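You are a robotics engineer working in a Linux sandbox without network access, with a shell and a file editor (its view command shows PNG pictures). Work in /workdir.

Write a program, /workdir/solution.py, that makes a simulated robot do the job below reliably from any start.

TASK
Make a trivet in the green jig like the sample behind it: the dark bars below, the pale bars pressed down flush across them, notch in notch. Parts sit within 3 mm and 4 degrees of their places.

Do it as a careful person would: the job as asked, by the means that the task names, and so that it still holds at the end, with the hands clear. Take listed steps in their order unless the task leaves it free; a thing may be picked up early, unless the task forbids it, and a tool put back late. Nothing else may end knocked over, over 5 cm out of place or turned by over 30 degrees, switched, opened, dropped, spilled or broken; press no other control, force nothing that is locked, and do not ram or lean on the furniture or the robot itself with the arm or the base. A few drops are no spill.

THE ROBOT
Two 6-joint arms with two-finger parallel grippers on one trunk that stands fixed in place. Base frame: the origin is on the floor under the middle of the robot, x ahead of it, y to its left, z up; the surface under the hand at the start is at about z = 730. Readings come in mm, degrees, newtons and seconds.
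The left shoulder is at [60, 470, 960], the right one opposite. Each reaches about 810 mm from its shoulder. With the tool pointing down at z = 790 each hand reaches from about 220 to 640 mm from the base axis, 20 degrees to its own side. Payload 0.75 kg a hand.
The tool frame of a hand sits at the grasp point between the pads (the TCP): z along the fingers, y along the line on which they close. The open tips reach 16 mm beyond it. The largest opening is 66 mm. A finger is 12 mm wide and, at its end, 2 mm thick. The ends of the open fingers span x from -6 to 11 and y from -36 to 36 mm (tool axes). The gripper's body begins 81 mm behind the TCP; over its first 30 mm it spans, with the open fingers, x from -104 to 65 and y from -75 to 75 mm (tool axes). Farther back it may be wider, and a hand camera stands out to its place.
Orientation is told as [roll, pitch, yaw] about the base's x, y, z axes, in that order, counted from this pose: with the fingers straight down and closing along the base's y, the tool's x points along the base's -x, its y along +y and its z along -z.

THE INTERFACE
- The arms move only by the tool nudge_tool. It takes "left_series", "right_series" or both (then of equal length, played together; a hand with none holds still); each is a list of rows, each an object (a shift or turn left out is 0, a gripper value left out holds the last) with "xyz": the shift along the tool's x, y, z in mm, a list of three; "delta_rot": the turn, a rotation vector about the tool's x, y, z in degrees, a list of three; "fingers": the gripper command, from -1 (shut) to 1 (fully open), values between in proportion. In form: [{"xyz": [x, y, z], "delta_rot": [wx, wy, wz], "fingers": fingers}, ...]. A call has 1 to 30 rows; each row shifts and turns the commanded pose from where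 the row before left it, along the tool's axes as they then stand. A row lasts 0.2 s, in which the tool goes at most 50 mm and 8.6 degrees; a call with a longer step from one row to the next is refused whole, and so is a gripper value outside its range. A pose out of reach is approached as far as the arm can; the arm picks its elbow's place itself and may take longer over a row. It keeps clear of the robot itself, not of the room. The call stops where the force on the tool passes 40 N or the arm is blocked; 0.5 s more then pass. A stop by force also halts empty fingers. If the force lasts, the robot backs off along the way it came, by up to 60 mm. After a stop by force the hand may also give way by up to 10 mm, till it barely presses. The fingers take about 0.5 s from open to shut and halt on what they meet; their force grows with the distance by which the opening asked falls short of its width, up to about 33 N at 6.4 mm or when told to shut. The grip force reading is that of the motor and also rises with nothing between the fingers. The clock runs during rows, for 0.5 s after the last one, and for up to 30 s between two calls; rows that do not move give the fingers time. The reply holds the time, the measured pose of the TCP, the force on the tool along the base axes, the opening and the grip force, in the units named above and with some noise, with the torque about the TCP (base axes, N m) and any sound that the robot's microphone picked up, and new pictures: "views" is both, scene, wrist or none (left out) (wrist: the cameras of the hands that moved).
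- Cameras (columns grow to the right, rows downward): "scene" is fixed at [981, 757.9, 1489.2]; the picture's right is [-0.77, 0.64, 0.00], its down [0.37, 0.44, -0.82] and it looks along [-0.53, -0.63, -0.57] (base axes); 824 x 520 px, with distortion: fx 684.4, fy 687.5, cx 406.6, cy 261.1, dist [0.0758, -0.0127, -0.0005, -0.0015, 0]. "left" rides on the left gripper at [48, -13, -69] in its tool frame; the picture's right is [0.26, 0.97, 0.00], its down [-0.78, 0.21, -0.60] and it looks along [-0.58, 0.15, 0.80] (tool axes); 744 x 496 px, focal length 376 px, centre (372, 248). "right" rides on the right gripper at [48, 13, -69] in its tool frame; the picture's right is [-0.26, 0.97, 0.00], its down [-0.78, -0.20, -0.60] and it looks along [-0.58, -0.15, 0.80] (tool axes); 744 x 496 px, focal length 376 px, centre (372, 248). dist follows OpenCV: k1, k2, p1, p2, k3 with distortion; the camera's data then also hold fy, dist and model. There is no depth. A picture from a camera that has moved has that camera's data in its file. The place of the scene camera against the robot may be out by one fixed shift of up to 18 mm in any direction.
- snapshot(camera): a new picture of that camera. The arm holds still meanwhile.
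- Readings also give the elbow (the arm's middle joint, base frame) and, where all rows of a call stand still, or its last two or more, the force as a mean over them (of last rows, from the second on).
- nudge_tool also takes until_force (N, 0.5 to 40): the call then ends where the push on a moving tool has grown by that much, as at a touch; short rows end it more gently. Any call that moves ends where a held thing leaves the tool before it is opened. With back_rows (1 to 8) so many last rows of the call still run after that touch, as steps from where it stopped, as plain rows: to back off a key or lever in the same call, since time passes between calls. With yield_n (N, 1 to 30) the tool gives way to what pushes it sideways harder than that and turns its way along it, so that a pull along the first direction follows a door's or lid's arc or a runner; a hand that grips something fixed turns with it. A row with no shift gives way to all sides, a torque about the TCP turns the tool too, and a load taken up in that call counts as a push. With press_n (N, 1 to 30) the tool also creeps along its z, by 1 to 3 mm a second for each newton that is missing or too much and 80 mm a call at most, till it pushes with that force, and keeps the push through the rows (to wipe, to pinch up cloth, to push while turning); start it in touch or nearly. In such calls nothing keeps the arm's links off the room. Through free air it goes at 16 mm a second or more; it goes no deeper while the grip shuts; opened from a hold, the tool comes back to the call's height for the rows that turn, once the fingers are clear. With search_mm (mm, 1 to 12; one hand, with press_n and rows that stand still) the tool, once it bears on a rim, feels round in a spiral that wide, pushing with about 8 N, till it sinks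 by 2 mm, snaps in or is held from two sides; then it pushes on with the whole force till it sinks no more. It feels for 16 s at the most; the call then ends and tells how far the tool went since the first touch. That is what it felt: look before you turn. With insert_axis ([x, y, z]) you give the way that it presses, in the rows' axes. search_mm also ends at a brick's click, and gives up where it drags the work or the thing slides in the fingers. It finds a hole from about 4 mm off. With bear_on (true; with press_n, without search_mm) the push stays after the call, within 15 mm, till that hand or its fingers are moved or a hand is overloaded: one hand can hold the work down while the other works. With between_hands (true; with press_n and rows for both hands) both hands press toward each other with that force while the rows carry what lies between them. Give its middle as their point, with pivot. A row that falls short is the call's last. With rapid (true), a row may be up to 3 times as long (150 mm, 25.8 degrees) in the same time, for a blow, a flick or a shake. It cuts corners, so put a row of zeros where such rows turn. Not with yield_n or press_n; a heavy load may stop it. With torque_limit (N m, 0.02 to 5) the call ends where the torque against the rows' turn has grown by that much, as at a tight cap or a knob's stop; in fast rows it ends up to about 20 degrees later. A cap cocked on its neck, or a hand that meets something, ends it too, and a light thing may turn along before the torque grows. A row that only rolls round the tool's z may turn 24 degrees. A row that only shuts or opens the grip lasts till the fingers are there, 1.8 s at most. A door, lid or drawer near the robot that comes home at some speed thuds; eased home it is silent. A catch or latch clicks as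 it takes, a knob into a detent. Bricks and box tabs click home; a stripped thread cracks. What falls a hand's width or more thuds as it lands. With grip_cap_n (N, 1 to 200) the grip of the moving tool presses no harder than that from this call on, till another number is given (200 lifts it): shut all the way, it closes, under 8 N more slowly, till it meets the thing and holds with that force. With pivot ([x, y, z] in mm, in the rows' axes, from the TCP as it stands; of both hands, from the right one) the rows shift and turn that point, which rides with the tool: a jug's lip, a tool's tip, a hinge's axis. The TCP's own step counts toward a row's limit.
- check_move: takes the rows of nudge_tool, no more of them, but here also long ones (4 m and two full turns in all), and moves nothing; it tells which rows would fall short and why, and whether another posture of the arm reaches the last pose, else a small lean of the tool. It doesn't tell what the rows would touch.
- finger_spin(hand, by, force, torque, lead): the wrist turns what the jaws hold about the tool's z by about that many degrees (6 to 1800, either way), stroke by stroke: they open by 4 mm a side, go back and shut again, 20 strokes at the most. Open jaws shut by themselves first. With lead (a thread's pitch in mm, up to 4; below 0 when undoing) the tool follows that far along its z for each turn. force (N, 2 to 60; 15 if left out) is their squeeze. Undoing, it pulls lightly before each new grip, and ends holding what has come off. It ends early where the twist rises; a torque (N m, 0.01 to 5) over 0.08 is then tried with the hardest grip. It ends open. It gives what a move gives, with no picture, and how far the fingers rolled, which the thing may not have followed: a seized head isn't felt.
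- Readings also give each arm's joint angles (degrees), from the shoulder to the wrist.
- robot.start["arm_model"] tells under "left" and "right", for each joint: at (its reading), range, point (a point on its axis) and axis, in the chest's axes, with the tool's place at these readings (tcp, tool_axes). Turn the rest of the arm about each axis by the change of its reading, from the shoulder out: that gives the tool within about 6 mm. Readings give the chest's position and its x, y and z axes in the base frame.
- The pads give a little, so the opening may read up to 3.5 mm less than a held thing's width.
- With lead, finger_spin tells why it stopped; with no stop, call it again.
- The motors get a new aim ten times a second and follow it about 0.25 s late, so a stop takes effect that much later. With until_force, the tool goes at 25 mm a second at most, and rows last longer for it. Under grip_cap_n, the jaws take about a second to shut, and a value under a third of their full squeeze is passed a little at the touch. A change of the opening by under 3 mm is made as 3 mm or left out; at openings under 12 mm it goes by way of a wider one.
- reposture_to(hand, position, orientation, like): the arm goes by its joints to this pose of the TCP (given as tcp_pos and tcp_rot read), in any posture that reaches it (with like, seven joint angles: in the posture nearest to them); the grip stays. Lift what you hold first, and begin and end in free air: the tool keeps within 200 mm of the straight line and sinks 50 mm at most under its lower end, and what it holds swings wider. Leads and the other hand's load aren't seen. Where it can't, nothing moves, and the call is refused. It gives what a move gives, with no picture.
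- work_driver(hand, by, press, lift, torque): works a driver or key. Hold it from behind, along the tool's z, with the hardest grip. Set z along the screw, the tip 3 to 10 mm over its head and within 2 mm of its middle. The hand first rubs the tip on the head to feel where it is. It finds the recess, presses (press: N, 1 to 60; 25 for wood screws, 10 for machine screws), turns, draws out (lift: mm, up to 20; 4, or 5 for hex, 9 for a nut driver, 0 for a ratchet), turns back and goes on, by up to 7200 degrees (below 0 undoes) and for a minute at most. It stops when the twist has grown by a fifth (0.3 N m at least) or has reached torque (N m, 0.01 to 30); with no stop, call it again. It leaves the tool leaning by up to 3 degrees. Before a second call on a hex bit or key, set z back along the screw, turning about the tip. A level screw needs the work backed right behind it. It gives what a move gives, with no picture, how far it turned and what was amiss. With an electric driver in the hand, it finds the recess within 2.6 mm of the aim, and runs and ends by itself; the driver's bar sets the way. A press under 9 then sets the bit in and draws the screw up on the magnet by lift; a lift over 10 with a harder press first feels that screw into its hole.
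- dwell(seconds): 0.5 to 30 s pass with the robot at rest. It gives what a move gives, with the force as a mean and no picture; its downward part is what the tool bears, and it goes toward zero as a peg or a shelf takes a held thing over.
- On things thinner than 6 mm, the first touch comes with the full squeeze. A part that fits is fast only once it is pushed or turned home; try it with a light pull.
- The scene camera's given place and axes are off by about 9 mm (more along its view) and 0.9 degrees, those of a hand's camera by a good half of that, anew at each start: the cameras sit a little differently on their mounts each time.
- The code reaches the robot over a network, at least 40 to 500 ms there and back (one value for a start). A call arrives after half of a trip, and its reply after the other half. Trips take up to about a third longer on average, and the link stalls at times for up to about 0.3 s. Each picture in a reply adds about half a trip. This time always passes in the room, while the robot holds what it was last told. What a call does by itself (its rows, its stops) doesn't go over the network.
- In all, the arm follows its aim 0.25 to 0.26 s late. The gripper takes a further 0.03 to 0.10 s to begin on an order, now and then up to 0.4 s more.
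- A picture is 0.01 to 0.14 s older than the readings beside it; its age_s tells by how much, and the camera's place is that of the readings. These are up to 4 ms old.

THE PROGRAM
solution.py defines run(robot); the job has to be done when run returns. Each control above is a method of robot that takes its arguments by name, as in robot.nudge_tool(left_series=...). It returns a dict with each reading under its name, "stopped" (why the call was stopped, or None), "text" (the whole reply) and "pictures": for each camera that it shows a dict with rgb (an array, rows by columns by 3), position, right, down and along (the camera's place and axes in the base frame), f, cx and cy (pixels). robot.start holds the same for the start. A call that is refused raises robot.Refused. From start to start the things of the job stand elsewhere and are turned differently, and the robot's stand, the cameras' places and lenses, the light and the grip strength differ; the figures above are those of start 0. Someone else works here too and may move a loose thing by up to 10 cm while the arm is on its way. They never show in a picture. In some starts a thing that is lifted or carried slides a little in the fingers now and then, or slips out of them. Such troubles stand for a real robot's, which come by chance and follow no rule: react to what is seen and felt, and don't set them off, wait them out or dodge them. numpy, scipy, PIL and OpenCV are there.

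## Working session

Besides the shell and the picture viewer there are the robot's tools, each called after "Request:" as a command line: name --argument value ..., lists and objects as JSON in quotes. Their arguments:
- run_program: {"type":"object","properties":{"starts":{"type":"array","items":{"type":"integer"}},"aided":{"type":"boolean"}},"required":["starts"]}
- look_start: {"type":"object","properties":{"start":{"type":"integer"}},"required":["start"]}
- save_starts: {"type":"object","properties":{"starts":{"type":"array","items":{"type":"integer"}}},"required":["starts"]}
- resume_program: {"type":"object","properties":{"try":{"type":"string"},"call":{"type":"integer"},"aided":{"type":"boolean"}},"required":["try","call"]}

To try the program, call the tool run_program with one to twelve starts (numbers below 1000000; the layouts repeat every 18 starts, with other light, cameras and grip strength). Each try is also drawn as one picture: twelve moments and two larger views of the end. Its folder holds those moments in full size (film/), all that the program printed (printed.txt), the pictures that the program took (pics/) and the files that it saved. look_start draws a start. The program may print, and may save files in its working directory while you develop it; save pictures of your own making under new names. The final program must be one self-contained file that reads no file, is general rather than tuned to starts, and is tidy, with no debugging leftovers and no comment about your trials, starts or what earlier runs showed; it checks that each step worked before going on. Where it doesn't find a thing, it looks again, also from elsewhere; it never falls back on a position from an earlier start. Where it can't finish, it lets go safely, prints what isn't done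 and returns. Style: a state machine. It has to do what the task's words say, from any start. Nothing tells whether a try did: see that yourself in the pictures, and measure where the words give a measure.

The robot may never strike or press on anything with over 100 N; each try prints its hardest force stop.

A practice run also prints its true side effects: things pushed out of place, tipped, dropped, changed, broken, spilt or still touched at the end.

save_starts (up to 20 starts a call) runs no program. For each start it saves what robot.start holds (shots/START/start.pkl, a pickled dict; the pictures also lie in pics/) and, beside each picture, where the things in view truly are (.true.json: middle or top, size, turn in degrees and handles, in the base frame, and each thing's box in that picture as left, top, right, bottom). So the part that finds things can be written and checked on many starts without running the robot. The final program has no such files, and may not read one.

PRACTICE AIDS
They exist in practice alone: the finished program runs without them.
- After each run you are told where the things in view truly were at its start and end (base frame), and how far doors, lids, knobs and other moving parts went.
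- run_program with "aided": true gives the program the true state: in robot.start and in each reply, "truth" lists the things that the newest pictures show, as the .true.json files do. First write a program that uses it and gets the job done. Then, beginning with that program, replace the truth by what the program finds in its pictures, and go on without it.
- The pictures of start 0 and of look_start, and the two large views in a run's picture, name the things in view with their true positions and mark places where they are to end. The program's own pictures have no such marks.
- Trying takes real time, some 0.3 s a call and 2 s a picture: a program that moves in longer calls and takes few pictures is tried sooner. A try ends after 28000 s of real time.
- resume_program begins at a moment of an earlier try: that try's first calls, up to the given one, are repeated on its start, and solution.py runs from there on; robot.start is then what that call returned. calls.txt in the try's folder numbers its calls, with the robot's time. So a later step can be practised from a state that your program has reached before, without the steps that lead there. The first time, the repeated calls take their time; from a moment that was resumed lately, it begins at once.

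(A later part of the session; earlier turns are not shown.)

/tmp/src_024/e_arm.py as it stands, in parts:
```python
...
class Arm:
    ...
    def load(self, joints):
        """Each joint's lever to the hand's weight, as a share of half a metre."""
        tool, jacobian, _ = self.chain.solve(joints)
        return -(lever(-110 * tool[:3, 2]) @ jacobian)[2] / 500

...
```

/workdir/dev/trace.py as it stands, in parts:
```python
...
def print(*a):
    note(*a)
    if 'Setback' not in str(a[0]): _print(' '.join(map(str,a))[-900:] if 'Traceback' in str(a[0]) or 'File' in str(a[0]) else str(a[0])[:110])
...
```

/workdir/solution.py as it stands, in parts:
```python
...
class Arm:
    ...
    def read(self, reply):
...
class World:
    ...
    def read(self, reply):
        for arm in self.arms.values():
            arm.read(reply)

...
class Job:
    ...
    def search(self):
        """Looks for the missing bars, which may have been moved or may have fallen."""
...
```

Request:
run_program --starts '[400,401,402,403,404,405,406,407,408,409,410,411]' --aided false

```text
start 400: the program ran to its end; ended at 693 s after 355 calls; force stops 0; side effects: none; picture: runs/026_start400/film.png
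truly, at the start (base frame, mm): long trivet bar middle [482.0, 72.0, 739.0], turned -1.0 degrees; medium trivet bar middle [550.0, 22.0, 739.0], turned 0.0 degrees; medium trivet bar middle [549.0, 135.0, 739.0], turned -9.0 degrees; short trivet bar middle [252.0, 28.0, 739.0], turned -81.0 degrees; short trivet bar middle [319.0, 83.0, 739.0], turned -94.0 degrees; long trivet bar middle [459.0, -341.0, 739.0], turned -2.0 degrees; medium trivet bar middle [541.0, -282.0, 739.0], turned 4.0 degrees; medium trivet bar middle [434.0, -401.0, 739.0], turned 6.0 degrees; short trivet bar middle [258.0, -295.0, 739.0], turned -78.0 degrees; short trivet bar middle [307.0, -397.0, 739.0], turned -93.0 degrees; tea light middle [510.0, 347.0, 738.0], turned -90.0 degrees; sample sign middle [690.0, 55.0, 750.0], turned -90.0 degrees
truly, at the end (base frame, mm): long trivet bar middle [419.0, -141.0, 751.0], turned 180.0 degrees; medium trivet bar middle [419.0, -179.0, 751.0], turned 180.0 degrees; medium trivet bar middle [419.0, -103.0, 751.0], turned 180.0 degrees; short trivet bar middle [420.0, -64.0, 751.0], turned 180.0 degrees; short trivet bar middle [420.0, -216.0, 751.0], turned 0.0 degrees; long trivet bar middle [420.0, -140.0, 751.0], turned 90.0 degrees; medium trivet bar middle [458.0, -140.0, 751.0], turned 90.0 degrees; medium trivet bar middle [382.0, -140.0, 751.0], turned 90.0 degrees; short trivet bar middle [495.0, -141.0, 751.0], turned -90.0 degrees; short trivet bar middle [344.0, -140.0, 751.0], turned -90.0 degrees; burner cup middle [510.0, 425.0, 739.0], turned -90.0 degrees; tea light middle [510.0, 347.0, 738.0], turned -90.0 degrees; fork holder middle [590.0, 510.0, 773.0], turned 0.0 degrees; fondue pot middle [670.0, 385.0, 765.0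], turned 0.0 degrees

start 401: the program ran to its end; ended at 687 s after 348 calls; force stops 0; side effects: none; picture: runs/026_start401/film.png
truly, at the start (base frame, mm): long trivet bar middle [494.0, 59.0, 739.0], turned 4.0 degrees; medium trivet bar middle [537.0, 2.0, 739.0], turned -1.0 degrees; medium trivet bar middle [480.0, 161.0, 739.0], turned 28.0 degrees; short trivet bar middle [300.0, -16.0, 739.0], turned -87.0 degrees; short trivet bar middle [354.0, 69.0, 739.0], turned -88.0 degrees; long trivet bar middle [588.0, -343.0, 739.0], turned 2.0 degrees; medium trivet bar middle [482.0, -293.0, 739.0], turned 0.0 degrees; medium trivet bar middle [576.0, -413.0, 739.0], turned 3.0 degrees; short trivet bar middle [307.0, -274.0, 739.0], turned -95.0 degrees; short trivet bar middle [407.0, -378.0, 739.0], turned -75.0 degrees; sample trivet middle [740.0, -140.0, 739.0], turned -90.0 degrees; tea light middle [560.0, 347.0, 738.0], turned -90.0 degrees
truly, at the end (base frame, mm): long trivet bar middle [469.0, -140.0, 751.0], turned 0.0 degrees; medium trivet bar middle [469.0, -178.0, 751.0], turned 0.0 degrees; medium trivet bar middle [470.0, -102.0, 751.0], turned 180.0 degrees; short trivet bar middle [470.0, -216.0, 751.0], turned 180.0 degrees; short trivet bar middle [470.0, -64.0, 751.0], turned 180.0 degrees; long trivet bar middle [470.0, -140.0, 751.0], turned 90.0 degrees; medium trivet bar middle [508.0, -140.0, 751.0], turned 90.0 degrees; medium trivet bar middle [432.0, -140.0, 751.0], turned 90.0 degrees; short trivet bar middle [394.0, -141.0, 751.0], turned -90.0 degrees; short trivet bar middle [545.0, -141.0, 751.0], turned 90.0 degrees; tea light middle [560.0, 347.0, 738.0], turned -90.0 degrees

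start 402: the program ran to its end; ended at 779 s after 412 calls; force stops 0; side effects: none; picture: runs/026_start402/film.png
truly, at the start (base frame, mm): long trivet bar middle [558.0, 157.0, 739.0], turned 4.0 degrees; medium trivet bar middle [505.0, 112.0, 739.0], turned -4.0 degrees; medium trivet bar middle [577.0, 215.0, 739.0], turned 13.0 degrees; short trivet bar middle [324.0, 110.0, 739.0], turned -94.0 degrees; short trivet bar middle [420.0, 222.0, 739.0], turned -91.0 degrees; long trivet bar middle [497.0, -244.0, 739.0], turned 2.0 degrees; medium trivet bar middle [558.0, -205.0, 739.0], turned 2.0 degrees; medium trivet bar middle [539.0, -323.0, 739.0], turned 16.0 degrees; short trivet bar middle [275.0, -188.0, 739.0], turned -88.0 degrees; short trivet bar middle [309.0, -179.0, 739.0], turned -92.0 degrees
truly, at the end (base frame, mm): long trivet bar middle [469.0, -41.0, 751.0], turned 0.0 degrees; medium trivet bar middle [470.0, -3.0, 751.0], turned 0.0 degrees; medium trivet bar middle [469.0, -79.0, 751.0], turned 180.0 degrees; short trivet bar middle [470.0, 35.0, 751.0], turned 0.0 degrees; short trivet bar middle [469.0, -117.0, 751.0], turned 180.0 degrees; long trivet bar middle [470.0, -40.0, 751.0], turned 90.0 degrees; medium trivet bar middle [507.0, -41.0, 751.0], turned 90.0 degrees; medium trivet bar middle [432.0, -40.0, 751.0], turned 90.0 degrees; short trivet bar middle [394.0, -41.0, 751.0], turned -90.0 degrees; short trivet bar middle [545.0, -41.0, 751.0], turned 90.0 degrees; fondue fork middle [574.0, 610.0, 818.0], turned -90.0 degrees; tea light middle [560.0, 447.0, 738.0], turned -90.0 degrees; burner cup middle [560.0, 525.0, 739.0], turned -90.0 degrees; fondue fork middle [618.0, 610.0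, 818.0], turned -90.0 degrees; fondue fork middle [662.0, 610.0, 818.0], turned -90.0 degrees; fork holder middle [640.0, 610.0, 773.0], turned 0.0 degrees
Setback in INSERT: the bar rests on the rim

start 403: the program ran to its end; ended at 660 s after 385 calls; force stops 0; side effects: none; picture: runs/026_start403/film.png
truly, at the start (base frame, mm): long trivet bar middle [517.0, 165.0, 739.0], turned 1.0 degrees; medium trivet bar middle [538.0, 125.0, 739.0], turned -1.0 degrees; medium trivet bar middle [489.0, 226.0, 739.0], turned -13.0 degrees; short trivet bar middle [299.0, 211.0, 739.0], turned -74.0 degrees; short trivet bar middle [368.0, 169.0, 739.0], turned -94.0 degrees; long trivet bar middle [522.0, -243.0, 739.0], turned -3.0 degrees; medium trivet bar middle [511.0, -189.0, 739.0], turned -4.0 degrees; medium trivet bar middle [506.0, -320.0, 739.0], turned -10.0 degrees; short trivet bar middle [301.0, -260.0, 739.0], turned -86.0 degrees; short trivet bar middle [360.0, -232.0, 739.0], turned -72.0 degrees; tea light middle [560.0, 447.0, 738.0], turned -90.0 degrees; sample sign middle [740.0, 155.0, 750.0], turned -90.0 degrees
truly, at the end (base frame, mm): long trivet bar middle [469.0, -41.0, 751.0], turned 0.0 degrees; medium trivet bar middle [469.0, -79.0, 751.0], turned 180.0 degrees; medium trivet bar middle [469.0, -3.0, 751.0], turned 0.0 degrees; short trivet bar middle [470.0, 35.0, 751.0], turned 0.0 degrees; short trivet bar middle [469.0, -117.0, 751.0], turned 180.0 degrees; long trivet bar middle [470.0, -40.0, 751.0], turned 90.0 degrees; medium trivet bar middle [507.0, -41.0, 751.0], turned 90.0 degrees; medium trivet bar middle [432.0, -40.0, 751.0], turned 90.0 degrees; short trivet bar middle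 [394.0, -40.0, 751.0], turned -90.0 degrees; short trivet bar middle [545.0, -41.0, 751.0], turned 90.0 degrees; tea light middle [560.0, 447.0, 738.0], turned -90.0 degrees; burner cup middle [560.0, 525.0, 739.0], turned -90.0 degrees
Setback in PUSH_IN: the bar did not go down

start 404: the program ran to its end; ended at 659 s after 357 calls; force stops 0; side effects: none; picture: runs/026_start404/film.png
truly, at the start (base frame, mm): long trivet bar middle [462.0, 212.0, 739.0], turned -7.0 degrees; medium trivet bar middle [527.0, 154.0, 739.0], turned -1.0 degrees; medium trivet bar middle [461.0, 277.0, 739.0], turned 5.0 degrees; short trivet bar middle [239.0, 176.0, 739.0], turned -86.0 degrees; short trivet bar middle [305.0, 235.0, 739.0], turned -87.0 degrees; long trivet bar middle [495.0, -188.0, 739.0], turned -4.0 degrees; medium trivet bar middle [546.0, -138.0, 739.0], turned -1.0 degrees; medium trivet bar middle [448.0, -263.0, 739.0], turned -6.0 degrees; short trivet bar middle [272.0, -249.0, 739.0], turned -97.0 degrees; short trivet bar middle [249.0, -99.0, 739.0], turned -98.0 degrees
truly, at the end (base frame, mm): long trivet bar middle [420.0, 9.0, 751.0], turned 0.0 degrees; medium trivet bar middle [420.0, 47.0, 751.0], turned 0.0 degrees; medium trivet bar middle [419.0, -29.0, 751.0], turned 0.0 degrees; short trivet bar middle [419.0, -67.0, 751.0], turned 180.0 degrees; short trivet bar middle [420.0, 85.0, 751.0], turned 0.0 degrees; long trivet bar middle [420.0, 9.0, 751.0], turned -90.0 degrees; medium trivet bar middle [457.0, 9.0, 751.0], turned 90.0 degrees; medium trivet bar middle [382.0, 9.0, 751.0], turned 90.0 degrees; short trivet bar middle [344.0, 9.0, 751.0], turned -90.0 degrees; short trivet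 bar middle [495.0, 9.0, 751.0], turned 90.0 degrees; tea light middle [510.0, 497.0, 738.0], turned -90.0 degrees; fondue pot middle [670.0, 535.0, 765.0], turned 0.0 degrees

start 405: the program ran to its end; ended at 760 s after 384 calls; force stops 0; side effects: none; picture: runs/026_start405/film.png
truly, at the start (base frame, mm): long trivet bar middle [496.0, 116.0, 739.0], turned 3.0 degrees; medium trivet bar middle [486.0, 76.0, 739.0], turned 0.0 degrees; medium trivet bar middle [524.0, 201.0, 739.0], turned 20.0 degrees; short trivet bar middle [295.0, 124.0, 739.0], turned 108.0 degrees; short trivet bar middle [353.0, 110.0, 739.0], turned -86.0 degrees; long trivet bar middle [491.0, -293.0, 739.0], turned 7.0 degrees; medium trivet bar middle [565.0, -232.0, 739.0], turned 4.0 degrees; medium trivet bar middle [503.0, -371.0, 739.0], turned -4.0 degrees; short trivet bar middle [301.0, -245.0, 739.0], turned -90.0 degrees; short trivet bar middle [351.0, -304.0, 739.0], turned -96.0 degrees; sample trivet middle [740.0, -90.0, 739.0], turned -90.0 degrees
truly, at the end (base frame, mm): long trivet bar middle [470.0, -91.0, 751.0], turned 180.0 degrees; medium trivet bar middle [470.0, -129.0, 751.0], turned 180.0 degrees; medium trivet bar middle [469.0, -53.0, 751.0], turned 0.0 degrees; short trivet bar middle [470.0, -167.0, 751.0], turned 180.0 degrees; short trivet bar middle [470.0, -15.0, 751.0], turned 180.0 degrees; long trivet bar middle [470.0, -90.0, 751.0], turned 90.0 degrees; medium trivet bar middle [508.0, -91.0, 751.0], turned 90.0 degrees; medium trivet bar middle [432.0, -90.0, 751.0], turned 90.0 degrees; short trivet bar middle [394.0, -91.0, 751.0], turned -90.0 degrees; short trivet bar middle [546.0, -91.0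, 751.0], turned 90.0 degrees; burner cup middle [560.0, 475.0, 739.0], turned -90.0 degrees; tea light middle [560.0, 397.0, 738.0], turned -90.0 degrees

start 406: the program ran to its end; ended at 605 s after 352 calls; force stops 0; side effects: none; picture: runs/026_start406/film.png
truly, at the start (base frame, mm): long trivet bar middle [505.0, 225.0, 739.0], turned 0.0 degrees; medium trivet bar middle [493.0, 182.0, 739.0], turned -1.0 degrees; medium trivet bar middle [469.0, 262.0, 739.0], turned 1.0 degrees; short trivet bar middle [226.0, 242.0, 739.0], turned -93.0 degrees; short trivet bar middle [293.0, 225.0, 739.0], turned -69.0 degrees; long trivet bar middle [497.0, -180.0, 739.0], turned 0.0 degrees; medium trivet bar middle [467.0, -133.0, 739.0], turned 6.0 degrees; medium trivet bar middle [471.0, -283.0, 739.0], turned -6.0 degrees; short trivet bar middle [242.0, -156.0, 739.0], turned -81.0 degrees; short trivet bar middle [319.0, -183.0, 739.0], turned -118.0 degrees; tea light middle [510.0, 497.0, 738.0], turned -90.0 degrees; sample sign middle [690.0, 205.0, 750.0], turned -90.0 degrees
truly, at the end (base frame, mm): long trivet bar middle [420.0, 10.0, 751.0], turned 0.0 degrees; medium trivet bar middle [420.0, -28.0, 751.0], turned 0.0 degrees; medium trivet bar middle [420.0, 48.0, 751.0], turned 0.0 degrees; short trivet bar middle [420.0, -66.0, 751.0], turned 0.0 degrees; short trivet bar middle [420.0, 86.0, 751.0], turned 0.0 degrees; long trivet bar middle [420.0, 10.0, 751.0], turned 90.0 degrees; medium trivet bar middle [458.0, 10.0, 751.0], turned 90.0 degrees; medium trivet bar middle [382.0, 10.0, 751.0], turned 90.0 degrees; short trivet bar middle [495.0, 9.0, 751.0], turned -90.0 degrees; short trivet bar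 middle [344.0, 10.0, 751.0], turned -90.0 degrees; tea light middle [510.0, 497.0, 738.0], turned -90.0 degrees; fondue pot middle [669.0, 535.0, 765.0], turned 0.0 degrees

start 407: the program ran to its end; ended at 849 s after 376 calls; force stops 0; side effects: none; picture: runs/026_start407/film.png
truly, at the start (base frame, mm): long trivet bar middle [617.0, 163.0, 739.0], turned -7.0 degrees; medium trivet bar middle [579.0, 94.0, 739.0], turned 0.0 degrees; medium trivet bar middle [556.0, 255.0, 739.0], turned 15.0 degrees; short trivet bar middle [357.0, 189.0, 739.0], turned 71.0 degrees; short trivet bar middle [422.0, 168.0, 739.0], turned -88.0 degrees; long trivet bar middle [608.0, -255.0, 739.0], turned -3.0 degrees; medium trivet bar middle [576.0, -199.0, 739.0], turned 0.0 degrees; medium trivet bar middle [526.0, -340.0, 739.0], turned 0.0 degrees; short trivet bar middle [356.0, -245.0, 739.0], turned -93.0 degrees; short trivet bar middle [399.0, -296.0, 739.0], turned -93.0 degrees
truly, at the end (base frame, mm): long trivet bar middle [519.0, -41.0, 751.0], turned 0.0 degrees; medium trivet bar middle [519.0, -79.0, 751.0], turned 0.0 degrees; medium trivet bar middle [520.0, -3.0, 751.0], turned 0.0 degrees; short trivet bar middle [519.0, -117.0, 751.0], turned 0.0 degrees; short trivet bar middle [520.0, 36.0, 751.0], turned 0.0 degrees; long trivet bar middle [519.0, -41.0, 751.0], turned 90.0 degrees; medium trivet bar middle [557.0, -40.0, 751.0], turned 90.0 degrees; medium trivet bar middle [481.0, -41.0, 751.0], turned -90.0 degrees; short trivet bar middle [444.0, -41.0, 751.0], turned -90.0 degrees; short trivet bar middle [595.0, -41.0, 751.0], turned 90.0 degrees; tea light middle [610.0, 447.0, 738.0], turned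 -90.0 degrees; fondue fork middle [624.0, 610.0, 818.0], turned -90.0 degrees; burner cup middle [610.0, 525.0, 739.0], turned -90.0 degrees; fondue fork middle [668.0, 610.0, 818.0], turned -90.0 degrees

start 408: the program ran to its end; ended at 799 s after 432 calls; force stops 0; side effects: none; picture: runs/026_start408/film.png
truly, at the start (base frame, mm): long trivet bar middle [612.0, 154.0, 739.0], turned 0.0 degrees; medium trivet bar middle [588.0, 114.0, 739.0], turned 5.0 degrees; medium trivet bar middle [582.0, 190.0, 739.0], turned -4.0 degrees; short trivet bar middle [345.0, 197.0, 739.0], turned -105.0 degrees; short trivet bar middle [448.0, 220.0, 739.0], turned -99.0 degrees; long trivet bar middle [624.0, -250.0, 739.0], turned 6.0 degrees; medium trivet bar middle [582.0, -187.0, 739.0], turned 4.0 degrees; medium trivet bar middle [601.0, -326.0, 739.0], turned -8.0 degrees; short trivet bar middle [351.0, -178.0, 739.0], turned -99.0 degrees; short trivet bar middle [436.0, -286.0, 739.0], turned -71.0 degrees
truly, at the end (base frame, mm): long trivet bar middle [519.0, -41.0, 751.0], turned 180.0 degrees; medium trivet bar middle [519.0, -3.0, 751.0], turned 0.0 degrees; medium trivet bar middle [519.0, -79.0, 751.0], turned 180.0 degrees; short trivet bar middle [519.0, -117.0, 751.0], turned 180.0 degrees; short trivet bar middle [520.0, 36.0, 751.0], turned 0.0 degrees; long trivet bar middle [519.0, -41.0, 751.0], turned 90.0 degrees; medium trivet bar middle [558.0, -40.0, 751.0], turned 90.0 degrees; medium trivet bar middle [481.0, -41.0, 751.0], turned -90.0 degrees; short trivet bar middle [443.0, -41.0, 751.0], turned -90.0 degrees; short trivet bar middle [595.0, -41.0, 751.0], turned 90.0 degrees; tea light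 middle [610.0, 447.0, 738.0], turned -90.0 degrees; burner cup middle [610.0, 525.0, 739.0], turned -90.0 degrees

start 409: the program ran to its end; ended at 664 s after 335 calls; force stops 0; side effects: none; picture: runs/026_start409/film.png
truly, at the start (base frame, mm): long trivet bar middle [527.0, 218.0, 739.0], turned 3.0 degrees; medium trivet bar middle [504.0, 177.0, 739.0], turned -3.0 degrees; medium trivet bar middle [433.0, 291.0, 739.0], turned 10.0 degrees; short trivet bar middle [256.0, 223.0, 739.0], turned -95.0 degrees; short trivet bar middle [304.0, 227.0, 739.0], turned -85.0 degrees; long trivet bar middle [494.0, -205.0, 739.0], turned 2.0 degrees; medium trivet bar middle [471.0, -125.0, 739.0], turned 0.0 degrees; medium trivet bar middle [505.0, -261.0, 739.0], turned -10.0 degrees; short trivet bar middle [260.0, -247.0, 739.0], turned -72.0 degrees; short trivet bar middle [358.0, -247.0, 739.0], turned -95.0 degrees; tea light middle [510.0, 497.0, 738.0], turned -90.0 degrees
truly, at the end (base frame, mm): long trivet bar middle [420.0, 10.0, 751.0], turned 0.0 degrees; medium trivet bar middle [419.0, 48.0, 751.0], turned 0.0 degrees; medium trivet bar middle [420.0, -28.0, 751.0], turned 0.0 degrees; short trivet bar middle [420.0, -66.0, 751.0], turned 0.0 degrees; short trivet bar middle [419.0, 86.0, 751.0], turned 0.0 degrees; long trivet bar middle [420.0, 10.0, 751.0], turned 90.0 degrees; medium trivet bar middle [458.0, 9.0, 751.0], turned 90.0 degrees; medium trivet bar middle [382.0, 10.0, 751.0], turned 90.0 degrees; short trivet bar middle [495.0, 9.0, 751.0], turned -90.0 degrees; short trivet bar middle [344.0, 9.0, 751.0], turned -90.0 degrees; tea light middle [510.0, 497.0, 738.0], turned -90.0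 degrees; fondue fork middle [524.0, 660.0, 818.0], turned -90.0 degrees; burner cup middle [510.0, 575.0, 739.0], turned -90.0 degrees; fondue fork middle [568.0, 660.0, 818.0], turned -90.0 degrees; fondue fork middle [612.0, 660.0, 818.0], turned -90.0 degrees; fondue pot middle [669.0, 535.0, 765.0], turned 0.0 degrees

start 410: the program ran to its end; ended at 715 s after 383 calls; force stops 0; side effects: none; picture: runs/026_start410/film.png
truly, at the start (base frame, mm): long trivet bar middle [512.0, 173.0, 739.0], turned 4.0 degrees; medium trivet bar middle [540.0, 117.0, 739.0], turned 0.0 degrees; medium trivet bar middle [489.0, 211.0, 739.0], turned 0.0 degrees; short trivet bar middle [308.0, 198.0, 739.0], turned -105.0 degrees; short trivet bar middle [366.0, 188.0, 739.0], turned -89.0 degrees; long trivet bar middle [544.0, -241.0, 739.0], turned 1.0 degrees; medium trivet bar middle [528.0, -201.0, 739.0], turned -3.0 degrees; medium trivet bar middle [509.0, -330.0, 739.0], turned 6.0 degrees; short trivet bar middle [319.0, -208.0, 739.0], turned -85.0 degrees; short trivet bar middle [368.0, -266.0, 739.0], turned -104.0 degrees
truly, at the end (base frame, mm): long trivet bar middle [469.0, -41.0, 751.0], turned 0.0 degrees; medium trivet bar middle [470.0, -3.0, 751.0], turned 0.0 degrees; medium trivet bar middle [469.0, -79.0, 751.0], turned 180.0 degrees; short trivet bar middle [470.0, -117.0, 751.0], turned 180.0 degrees; short trivet bar middle [470.0, 35.0, 751.0], turned 0.0 degrees; long trivet bar middle [470.0, -41.0, 751.0], turned -90.0 degrees; medium trivet bar middle [508.0, -41.0, 751.0], turned 90.0 degrees; medium trivet bar middle [432.0, -41.0, 751.0], turned 90.0 degrees; short trivet bar middle [545.0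, -41.0, 751.0], turned 90.0 degrees; short trivet bar middle [394.0, -41.0, 751.0], turned -90.0 degrees

start 411: the program ran to its end; ended at 742 s after 391 calls; force stops 0; side effects: none; picture: runs/026_start411/film.png
truly, at the start (base frame, mm): long trivet bar middle [506.0, 161.0, 739.0], turned 2.0 degrees; medium trivet bar middle [483.0, 104.0, 739.0], turned 0.0 degrees; medium trivet bar middle [554.0, 250.0, 739.0], turned 23.0 degrees; short trivet bar middle [320.0, 164.0, 739.0], turned -81.0 degrees; short trivet bar middle [360.0, 170.0, 739.0], turned -90.0 degrees; long trivet bar middle [535.0, -256.0, 739.0], turned 0.0 degrees; medium trivet bar middle [486.0, -201.0, 739.0], turned 14.0 degrees; medium trivet bar middle [547.0, -332.0, 739.0], turned -7.0 degrees; short trivet bar middle [310.0, -153.0, 739.0], turned -75.0 degrees; short trivet bar middle [358.0, -293.0, 739.0], turned -96.0 degrees; tea light middle [560.0, 447.0, 738.0], turned -90.0 degrees
truly, at the end (base frame, mm): long trivet bar middle [469.0, -41.0, 751.0], turned 0.0 degrees; medium trivet bar middle [469.0, -3.0, 751.0], turned 0.0 degrees; medium trivet bar middle [469.0, -79.0, 751.0], turned 180.0 degrees; short trivet bar middle [470.0, 35.0, 751.0], turned 0.0 degrees; short trivet bar middle [469.0, -117.0, 751.0], turned 180.0 degrees; long trivet bar middle [470.0, -41.0, 751.0], turned 90.0 degrees; medium trivet bar middle [432.0, -41.0, 751.0], turned 90.0 degrees; medium trivet bar middle [507.0, -41.0, 751.0], turned 90.0 degrees; short trivet bar middle [393.0, -41.0, 751.0], turned -90.0 degrees; short trivet bar middle [545.0, -41.0, 751.0], turned 90.0 degrees; tea light middle [560.0, 447.0, 738.0], turned -90.0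 degrees; burner cup middle [560.0, 525.0, 739.0], turned -90.0 degrees
Setback in GRASP: stopped in row 5 (left hand): the held thing left the tool; the commanded pose is now the measured one
```

```bash
cd /workdir; ls runs/026_start411; for d in runs/026_*; do echo "$d: $(cat $d/printed.txt 2>/dev/null | tr '\n' '|')"; done; cmp solution.py runs/026_start411/solution.py && echo same; cat dev/sum.py | head -60; grep -il "thud" runs/026_*/calls.txt
```

```text
calls.txt
film
film.png
pics
printed.txt
solution.py
runs/026_start400: 
runs/026_start401: 
runs/026_start402: Setback in INSERT: the bar rests on the rim|
runs/026_start403: Setback in PUSH_IN: the bar did not go down|
runs/026_start404: 
runs/026_start405: 
runs/026_start406: 
runs/026_start407: 
runs/026_start408: 
runs/026_start409: 
runs/026_start410: 
runs/026_start411: Setback in GRASP: stopped in row 5 (left hand): the held thing left the tool; the commanded pose is now the measured one|
same
import sys,glob,re
for d in sorted(glob.glob(f'/workdir/runs/{sys.argv[1]}_*'),key=lambda d:int(d.split('start')[1])):
    try: L=open(d+'/trace.txt').read().split('\n')
    except Exception: print(d,'no trace'); continue
    ev=[]; cur=''
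    for l in L:
        if l.startswith('#'):
            m=re.match(r'#(\d+) t=\d+ (\w)\w+ (\w)\w+ (\d+)',l); cur=f'#{m[1]}{m[2].upper()}{m[3]}{m[4]}'
        elif 'Setback' in l: ev.append(cur+':'+re.sub(r'stopped in row \d+ \(\w+ hand\): ','',l[11:]).replace('the ','')[:44])
        elif 'examined' in l: ev.append('ex'+l.split()[1][0])
        elif 'TEST' in l: ev.append(cur+':'+l[5:9])
        elif 'hand_over #' in l: ev.append('HO')
        elif 'ends do not' in l: ev.append('ends')
        elif 'lay_down #' in l: ev.append('lay')
        elif 'n=47' in l: ev.append(cur+':pivot'+l.split()[4])
        elif 'force 24' in l: ev.append(cur+':p24 h'+l.split()[-1])
        elif 'verify v' in l and not l.endswith('FINISH'): ev.append('REPRESS'+l[l.rindex('['):])
    print(d.split('start')[1],sum(l.startswith('#') for l in L),'|',' '.join(ev))
```

View /workdir/runs/026_start411/film.png

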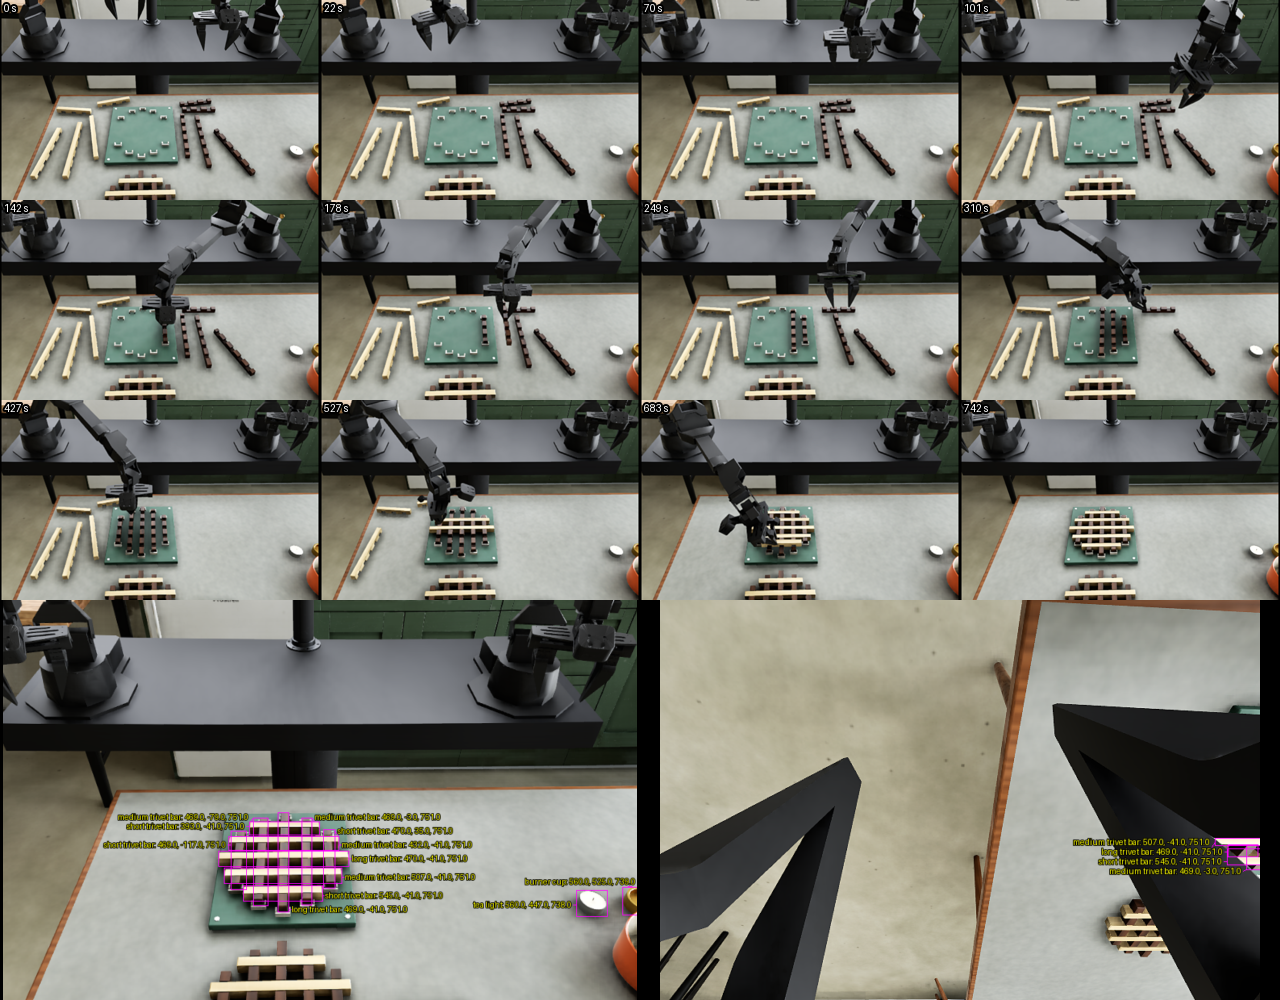

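```bash
cd /workdir; head -c 1500 runs/026_start406/calls.txt; echo; echo ...; grep -n -i "stop\|left the tool\|thud\|sound" runs/026_start4*/calls.txt | cut -c1-260 | head -20; ls runs/026_start406/pics | head -8; ls runs/026_start406/pics | wc -l
python3 - <<'E'
import json,glob,numpy as np
for s in (404,406,409):
    best=1e9
    for f in glob.glob(f'/workdir/runs/026_start{s}/pics/*left.json'):
        d=json.load(open(f)); p=np.array(d.get('position'))
        best=min(best,np.linalg.norm(p-[670,535,765]))
    print(s,'nearest left camera to pot',round(best))
E
```

```text
1 2.5 s nudge_tool
2 5.9 s nudge_tool
3 5.9 s snapshot
4 9.5 s nudge_tool
5 16.1 s nudge_tool
6 21.7 s nudge_tool
7 29.4 s nudge_tool
8 39.4 s nudge_tool
9 42.9 s nudge_tool
10 50.0 s nudge_tool
11 53.0 s nudge_tool
12 59.7 s nudge_tool
13 65.3 s nudge_tool
14 68.9 s nudge_tool
15 76.0 s nudge_tool
16 79.0 s nudge_tool
17 84.2 s nudge_tool
18 85.7 s nudge_tool
19 87.1 s nudge_tool
20 88.3 s nudge_tool
21 89.3 s nudge_tool
22 90.5 s nudge_tool
23 92.1 s nudge_tool
24 95.1 s nudge_tool
25 96.5 s nudge_tool
26 97.7 s nudge_tool
27 98.8 s nudge_tool
28 99.8 s nudge_tool
29 100.8 s nudge_tool
30 101.8 s nudge_tool
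31 102.8 s nudge_tool
32 104.0 s nudge_tool
33 105.2 s nudge_tool
34 106.5 s nudge_tool
35 107.7 s nudge_tool
36 109.1 s nudge_tool
37 110.5 s nudge_tool
38 111.9 s nudge_tool
39 113.3 s nudge_tool
40 114.2 s nudge_tool
41 116.0 s nudge_tool
42 117.2 s nudge_tool
43 118.8 s nudge_tool
44 119.8 s nudge_tool
45 121.8 s nudge_tool
46 123.2 s nudge_tool
47 124.4 s nudge_tool
48 126.7 s nudge_tool
49 128.4 s nudge_tool
50 130.0 s nudge_tool
51 131.0 s nudge_tool
52 132.0 s nudge_tool
53 132.9 s nudge_tool
54 134.1 s nudge_tool
55 135.7 s nudge_tool
56 138.1 s nudge_tool
57 139.5 s nudge_tool
58 140.9 s nudge_tool
59 142.2 s nudge_tool
60 143.2 s nudge_tool
61 144.2 s nudge_tool
62 145.4 s nudge_tool
63 146.6 s nudge_tool
64 147.8 s nudge_tool
65 149.1 s nudge_tool
66 150.5 s nudge_tool
67 151.9 s nudge_tool
68 153.3 s nudge_tool
69 154.4 s nudge_tool
70 156.2 s nudge_tool
71 
...
000_left.json
000_left.png
000_right.json
000_right.png
000_scene.json
000_scene.png
004_scene.json
004_scene.png
210
404 nearest left camera to pot 325
406 nearest left camera to pot 401
409 nearest left camera to pot 404
```

```bash
cd /workdir; python3 - <<'E'
from PIL import Image
import glob
ims=[]
for s in range(400,412):
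    f=sorted(glob.glob(f'runs/026_start{s}/film/*'))
    ims.append(Image.open(f[-1] if 'end' not in f[-1] else f[-1]).convert('RGB'))
print(f, ims[0].size)
E
```

```text
['runs/026_start411/film/00_0s.png', 'runs/026_start411/film/01_22s.png', 'runs/026_start411/film/02_70s.png', 'runs/026_start411/film/03_101s.png', 'runs/026_start411/film/04_142s.png', 'runs/026_start411/film/05_178s.png', 'runs/026_start411/film/06_249s.png', 'runs/026_start411/film/07_310s.png', 'runs/026_start411/film/08_427s.png', 'runs/026_start411/film/09_527s.png', 'runs/026_start411/film/10_683s.png', 'runs/026_start411/film/11_742s.png'] (640, 400)
```

```bash
cd /workdir; python3 - <<'E'
from PIL import Image, ImageDraw
import glob
W,H=426,300
sheet=Image.new('RGB',(W*4,H*3))
for i,s in enumerate(range(400,412)):
    f=sorted(glob.glob(f'runs/026_start{s}/film/*'))[-1]
    im=Image.open(f).convert('RGB').crop((130,130,490,384)).resize((W,H),Image.LANCZOS)
    ImageDraw.Draw(im).text((4,4),str(s),fill=(255,255,0))
    sheet.paste(im,((i%4)*W,(i//4)*H))
sheet.save('/tmp/ends_026.png')
E
python3 - <<'E'
import ast,re
s=open('/workdir/solution.py').read()
print(len(s.splitlines()), max(map(len,s.splitlines())))
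print([l for l in s.splitlines() if re.search(r'\bstart \d|\btry \d|trial|earlier run|TEST|debug|TODO',l,re.I)])
print([l for l in s.splitlines() if l.strip().startswith('#') and '-----' not in l])
E
```

```text
2046 120
[]
['    # Where the tool is.', '    # Moves.', "    # Views of the table: place from the jig's middle (ahead, outward), the hand's heading and its distance.", "    # Doubts about a bar's pose: none, nudged on the table, steady in the fingers, in its lane.", '    # Aims for a bar that is going in, in the order of trying: mm away from the shoulder, as the arm gives that way.', '    # The share of its outline that a bar in its lane has to show: as it is let go, and among the other bars.', '    # How many choices of a bar and setbacks there may be in all before the job is given up.', '    # Moving and looking.', '    # Finding things.', '    # Taking a bar.', '    # With a bar in the hand.', '    # With the bar let go.']
```

View /tmp/ends_026.png

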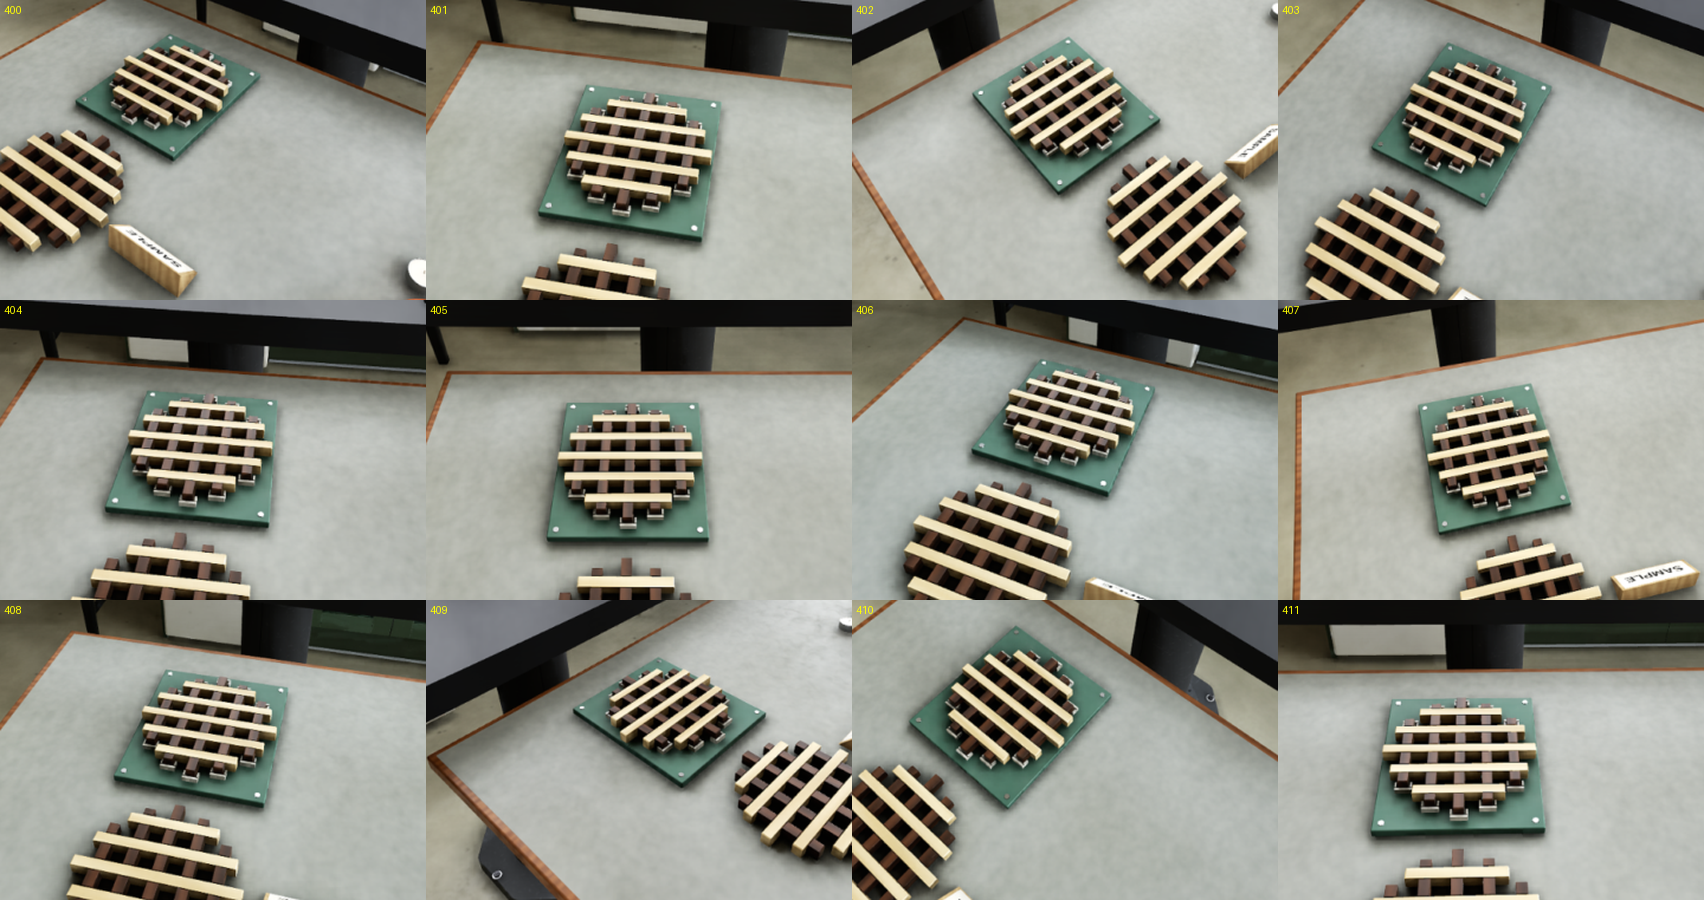

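Request:
run_program --starts '[412,413,414,415,416,417]' --aided false

```text
start 412: the program ran to its end; ended at 765 s after 379 calls; force stops 0; side effects: none; picture: runs/027_start412/film.png
truly, at the start (base frame, mm): long trivet bar middle [545.0, 163.0, 739.0], turned -3.0 degrees; medium trivet bar middle [568.0, 113.0, 739.0], turned 1.0 degrees; medium trivet bar middle [589.0, 237.0, 739.0], turned -24.0 degrees; short trivet bar middle [340.0, 194.0, 739.0], turned -99.0 degrees; short trivet bar middle [390.0, 161.0, 739.0], turned -96.0 degrees; long trivet bar middle [563.0, -240.0, 739.0], turned -2.0 degrees; medium trivet bar middle [556.0, -181.0, 739.0], turned -1.0 degrees; medium trivet bar middle [555.0, -319.0, 739.0], turned -13.0 degrees; short trivet bar middle [375.0, -232.0, 739.0], turned -95.0 degrees; short trivet bar middle [425.0, -280.0, 739.0], turned -96.0 degrees; tea light middle [610.0, 447.0, 738.0], turned -90.0 degrees
truly, at the end (base frame, mm): long trivet bar middle [519.0, -41.0, 751.0], turned 0.0 degrees; medium trivet bar middle [519.0, -3.0, 751.0], turned 0.0 degrees; medium trivet bar middle [519.0, -79.0, 751.0], turned 0.0 degrees; short trivet bar middle [520.0, -117.0, 751.0], turned 180.0 degrees; short trivet bar middle [520.0, 35.0, 751.0], turned 0.0 degrees; long trivet bar middle [520.0, -40.0, 751.0], turned 90.0 degrees; medium trivet bar middle [558.0, -41.0, 751.0], turned 90.0 degrees; medium trivet bar middle [482.0, -40.0, 751.0], turned 90.0 degrees; short trivet bar middle [444.0, -40.0, 751.0], turned -90.0 degrees; short trivet bar middle [595.0, -41.0, 751.0], turned -90.0 degrees; tea light middle [610.0, 447.0, 738.0], turned -90.0 degrees; burner cup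 middle [610.0, 525.0, 739.0], turned -90.0 degrees

start 413: the program ran to its end; ended at 881 s after 426 calls; force stops 0; side effects: none; picture: runs/027_start413/film.png
truly, at the start (base frame, mm): long trivet bar middle [596.0, 210.0, 739.0], turned 5.0 degrees; medium trivet bar middle [578.0, 171.0, 739.0], turned 0.0 degrees; medium trivet bar middle [602.0, 298.0, 739.0], turned 19.0 degrees; short trivet bar middle [351.0, 178.0, 739.0], turned -96.0 degrees; short trivet bar middle [404.0, 229.0, 739.0], turned -96.0 degrees; long trivet bar middle [578.0, -195.0, 739.0], turned 5.0 degrees; medium trivet bar middle [550.0, -134.0, 739.0], turned 0.0 degrees; medium trivet bar middle [564.0, -244.0, 739.0], turned -7.0 degrees; short trivet bar middle [323.0, -181.0, 739.0], turned -90.0 degrees; short trivet bar middle [385.0, -204.0, 739.0], turned -115.0 degrees; tea light middle [610.0, 497.0, 738.0], turned -90.0 degrees
truly, at the end (base frame, mm): long trivet bar middle [520.0, 10.0, 751.0], turned 0.0 degrees; medium trivet bar middle [520.0, 48.0, 751.0], turned 0.0 degrees; medium trivet bar middle [520.0, -28.0, 751.0], turned 0.0 degrees; short trivet bar middle [520.0, 86.0, 751.0], turned 0.0 degrees; short trivet bar middle [520.0, -66.0, 751.0], turned 0.0 degrees; long trivet bar middle [520.0, 10.0, 751.0], turned 90.0 degrees; medium trivet bar middle [558.0, 10.0, 751.0], turned 90.0 degrees; medium trivet bar middle [482.0, 10.0, 751.0], turned 90.0 degrees; short trivet bar middle [595.0, 10.0, 751.0], turned -90.0 degrees; short trivet bar middle [444.0, 10.0, 751.0], turned 90.0 degrees; tea light middle [610.0, 497.0, 738.0], turned -90.0 degrees; burner cup middle [610.0, 575.0, 739.0], turned -90.0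 degrees; fondue fork middle [624.0, 660.0, 818.0], turned -90.0 degrees
Setback in GRASP: stopped in row 6 (right hand): the held thing left the tool; the commanded pose is now the measured one
Setback in INSERT: the bar has moved in the fingers

start 414: the program ran to its end; ended at 756 s after 377 calls; force stops 0; side effects: none; picture: runs/027_start414/film.png
truly, at the start (base frame, mm): long trivet bar middle [484.0, 120.0, 739.0], turned -4.0 degrees; medium trivet bar middle [549.0, 51.0, 739.0], turned 0.0 degrees; medium trivet bar middle [524.0, 180.0, 739.0], turned 12.0 degrees; short trivet bar middle [245.0, 53.0, 739.0], turned -95.0 degrees; short trivet bar middle [295.0, 142.0, 739.0], turned -93.0 degrees; long trivet bar middle [478.0, -305.0, 739.0], turned -2.0 degrees; medium trivet bar middle [538.0, -258.0, 739.0], turned 175.0 degrees; medium trivet bar middle [488.0, -369.0, 739.0], turned -2.0 degrees; short trivet bar middle [262.0, -335.0, 739.0], turned -81.0 degrees; short trivet bar middle [321.0, -344.0, 739.0], turned -101.0 degrees
truly, at the end (base frame, mm): long trivet bar middle [420.0, -91.0, 751.0], turned 0.0 degrees; medium trivet bar middle [420.0, -129.0, 751.0], turned 180.0 degrees; medium trivet bar middle [419.0, -53.0, 751.0], turned 0.0 degrees; short trivet bar middle [420.0, -166.0, 751.0], turned 0.0 degrees; short trivet bar middle [420.0, -14.0, 751.0], turned 180.0 degrees; long trivet bar middle [420.0, -90.0, 751.0], turned 90.0 degrees; medium trivet bar middle [458.0, -91.0, 751.0], turned -90.0 degrees; medium trivet bar middle [382.0, -90.0, 751.0], turned 90.0 degrees; short trivet bar middle [344.0, -91.0, 751.0], turned -89.0 degrees; short trivet bar middle [496.0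, -91.0, 751.0], turned 90.0 degrees

start 415: the program ran to its end; ended at 670 s after 379 calls; force stops 0; side effects: none; picture: runs/027_start415/film.png
truly, at the start (base frame, mm): long trivet bar middle [554.0, 111.0, 739.0], turned -1.0 degrees; medium trivet bar middle [524.0, 55.0, 739.0], turned 4.0 degrees; medium trivet bar middle [547.0, 181.0, 739.0], turned -10.0 degrees; short trivet bar middle [297.0, 38.0, 739.0], turned -100.0 degrees; short trivet bar middle [370.0, 160.0, 739.0], turned -90.0 degrees; long trivet bar middle [537.0, -286.0, 739.0], turned -1.0 degrees; medium trivet bar middle [540.0, -236.0, 739.0], turned 4.0 degrees; medium trivet bar middle [594.0, -362.0, 739.0], turned 1.0 degrees; short trivet bar middle [309.0, -245.0, 739.0], turned -78.0 degrees; short trivet bar middle [385.0, -303.0, 739.0], turned 95.0 degrees
truly, at the end (base frame, mm): long trivet bar middle [469.0, -91.0, 751.0], turned 180.0 degrees; medium trivet bar middle [469.0, -53.0, 751.0], turned 0.0 degrees; medium trivet bar middle [469.0, -129.0, 751.0], turned 180.0 degrees; short trivet bar middle [469.0, -167.0, 751.0], turned 180.0 degrees; short trivet bar middle [469.0, -15.0, 751.0], turned 180.0 degrees; long trivet bar middle [469.0, -90.0, 751.0], turned 90.0 degrees; medium trivet bar middle [507.0, -91.0, 751.0], turned 90.0 degrees; medium trivet bar middle [432.0, -91.0, 751.0], turned 90.0 degrees; short trivet bar middle [545.0, -91.0, 751.0], turned -90.0 degrees; short trivet bar middle [393.0, -91.0, 751.0], turned -90.0 degrees; fondue fork middle [574.0, 560.0, 818.0], turned -90.0 degrees; burner cup middle [560.0, 475.0, 739.0], turned -90.0 degrees; tea light middle [560.0, 397.0, 738.0], turned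 -90.0 degrees; fondue fork middle [618.0, 560.0, 818.0], turned -90.0 degrees; fondue fork middle [662.0, 560.0, 818.0], turned -90.0 degrees; fork holder middle [640.0, 560.0, 773.0], turned 0.0 degrees

start 416: the program ran to its end; ended at 689 s after 384 calls; force stops 0; side effects: none; picture: runs/027_start416/film.png
truly, at the start (base frame, mm): long trivet bar middle [607.0, 272.0, 739.0], turned 1.0 degrees; medium trivet bar middle [558.0, 227.0, 739.0], turned 1.0 degrees; medium trivet bar middle [536.0, 354.0, 739.0], turned -32.0 degrees; short trivet bar middle [377.0, 257.0, 739.0], turned -93.0 degrees; short trivet bar middle [422.0, 279.0, 739.0], turned -93.0 degrees; long trivet bar middle [561.0, -153.0, 739.0], turned -4.0 degrees; medium trivet bar middle [557.0, -101.0, 739.0], turned -8.0 degrees; medium trivet bar middle [605.0, -212.0, 739.0], turned -3.0 degrees; short trivet bar middle [336.0, -126.0, 739.0], turned -95.0 degrees; short trivet bar middle [397.0, -156.0, 739.0], turned -69.0 degrees; tea light middle [610.0, 547.0, 738.0], turned -90.0 degrees
truly, at the end (base frame, mm): long trivet bar middle [519.0, 60.0, 751.0], turned 0.0 degrees; medium trivet bar middle [520.0, 22.0, 751.0], turned 0.0 degrees; medium trivet bar middle [519.0, 98.0, 751.0], turned 0.0 degrees; short trivet bar middle [520.0, 136.0, 751.0], turned 0.0 degrees; short trivet bar middle [520.0, -16.0, 751.0], turned -180.0 degrees; long trivet bar middle [520.0, 60.0, 751.0], turned 90.0 degrees; medium trivet bar middle [482.0, 60.0, 751.0], turned 90.0 degrees; medium trivet bar middle [557.0, 61.0, 751.0], turned -90.0 degrees; short trivet bar middle [444.0, 60.0, 751.0], turned -90.0 degrees; short trivet bar middle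 [595.0, 61.0, 751.0], turned -90.0 degrees; tea light middle [610.0, 547.0, 738.0], turned -90.0 degrees; burner cup middle [610.0, 625.0, 739.0], turned -90.0 degrees; fondue fork middle [624.0, 710.0, 818.0], turned -90.0 degrees

start 417: the program ran to its end; ended at 721 s after 394 calls; force stops 0; side effects: none; picture: runs/027_start417/film.png
truly, at the start (base frame, mm): long trivet bar middle [534.0, 150.0, 739.0], turned 1.0 degrees; medium trivet bar middle [495.0, 107.0, 739.0], turned 2.0 degrees; medium trivet bar middle [610.0, 231.0, 739.0], turned -27.0 degrees; short trivet bar middle [293.0, 98.0, 739.0], turned -74.0 degrees; short trivet bar middle [361.0, 218.0, 739.0], turned -87.0 degrees; long trivet bar middle [501.0, -240.0, 739.0], turned -1.0 degrees; medium trivet bar middle [561.0, -189.0, 739.0], turned 3.0 degrees; medium trivet bar middle [526.0, -283.0, 739.0], turned -2.0 degrees; short trivet bar middle [315.0, -228.0, 739.0], turned -91.0 degrees; short trivet bar middle [369.0, -254.0, 739.0], turned -89.0 degrees; tea light middle [560.0, 447.0, 738.0], turned -90.0 degrees
truly, at the end (base frame, mm): long trivet bar middle [470.0, -41.0, 751.0], turned 0.0 degrees; medium trivet bar middle [470.0, -79.0, 751.0], turned 180.0 degrees; medium trivet bar middle [470.0, -3.0, 751.0], turned 0.0 degrees; short trivet bar middle [470.0, 35.0, 751.0], turned 0.0 degrees; short trivet bar middle [470.0, -117.0, 751.0], turned -180.0 degrees; long trivet bar middle [470.0, -40.0, 751.0], turned 90.0 degrees; medium trivet bar middle [508.0, -41.0, 751.0], turned 90.0 degrees; medium trivet bar middle [432.0, -40.0, 751.0], turned 90.0 degrees; short trivet bar middle [394.0, -41.0, 751.0], turned -90.0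 degrees; short trivet bar middle [546.0, -41.0, 751.0], turned 90.0 degrees; fondue fork middle [574.0, 610.0, 818.0], turned -90.0 degrees; tea light middle [560.0, 447.0, 738.0], turned -90.0 degrees; burner cup middle [560.0, 525.0, 739.0], turned -90.0 degrees; fondue fork middle [618.0, 610.0, 818.0], turned -90.0 degrees; fondue fork middle [662.0, 610.0, 818.0], turned -90.0 degrees; fork holder middle [640.0, 610.0, 773.0], turned 0.0 degrees
```

```bash
cd /workdir; cmp solution.py runs/027_start417/solution.py && cmp solution.py runs/026_start400/solution.py && echo "same file in both batches"; grep -H . runs/02[67]_*/printed.txt; python3 - <<'E'
from PIL import Image, ImageDraw
import glob
W,H=560,350
sheet=Image.new('RGB',(W*3,H*2))
for i,s in enumerate(range(412,418)):
    f=sorted(glob.glob(f'runs/027_start{s}/film/*'))[-1]
    im=Image.open(f).convert('RGB').resize((W,H),Image.LANCZOS)
    ImageDraw.Draw(im).text((4,20),str(s),fill=(255,255,0))
    sheet.paste(im,((i%3)*W,(i//3)*H))
sheet.save('/tmp/ends_027.png')
E
```

```text
same file in both batches
runs/026_start402/printed.txt:Setback in INSERT: the bar rests on the rim
runs/026_start403/printed.txt:Setback in PUSH_IN: the bar did not go down
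runs/026_start411/printed.txt:Setback in GRASP: stopped in row 5 (left hand): the held thing left the tool; the commanded pose is now the measured one
runs/027_start413/printed.txt:Setback in GRASP: stopped in row 6 (right hand): the held thing left the tool; the commanded pose is now the measured one
runs/027_start413/printed.txt:Setback in INSERT: the bar has moved in the fingers
```

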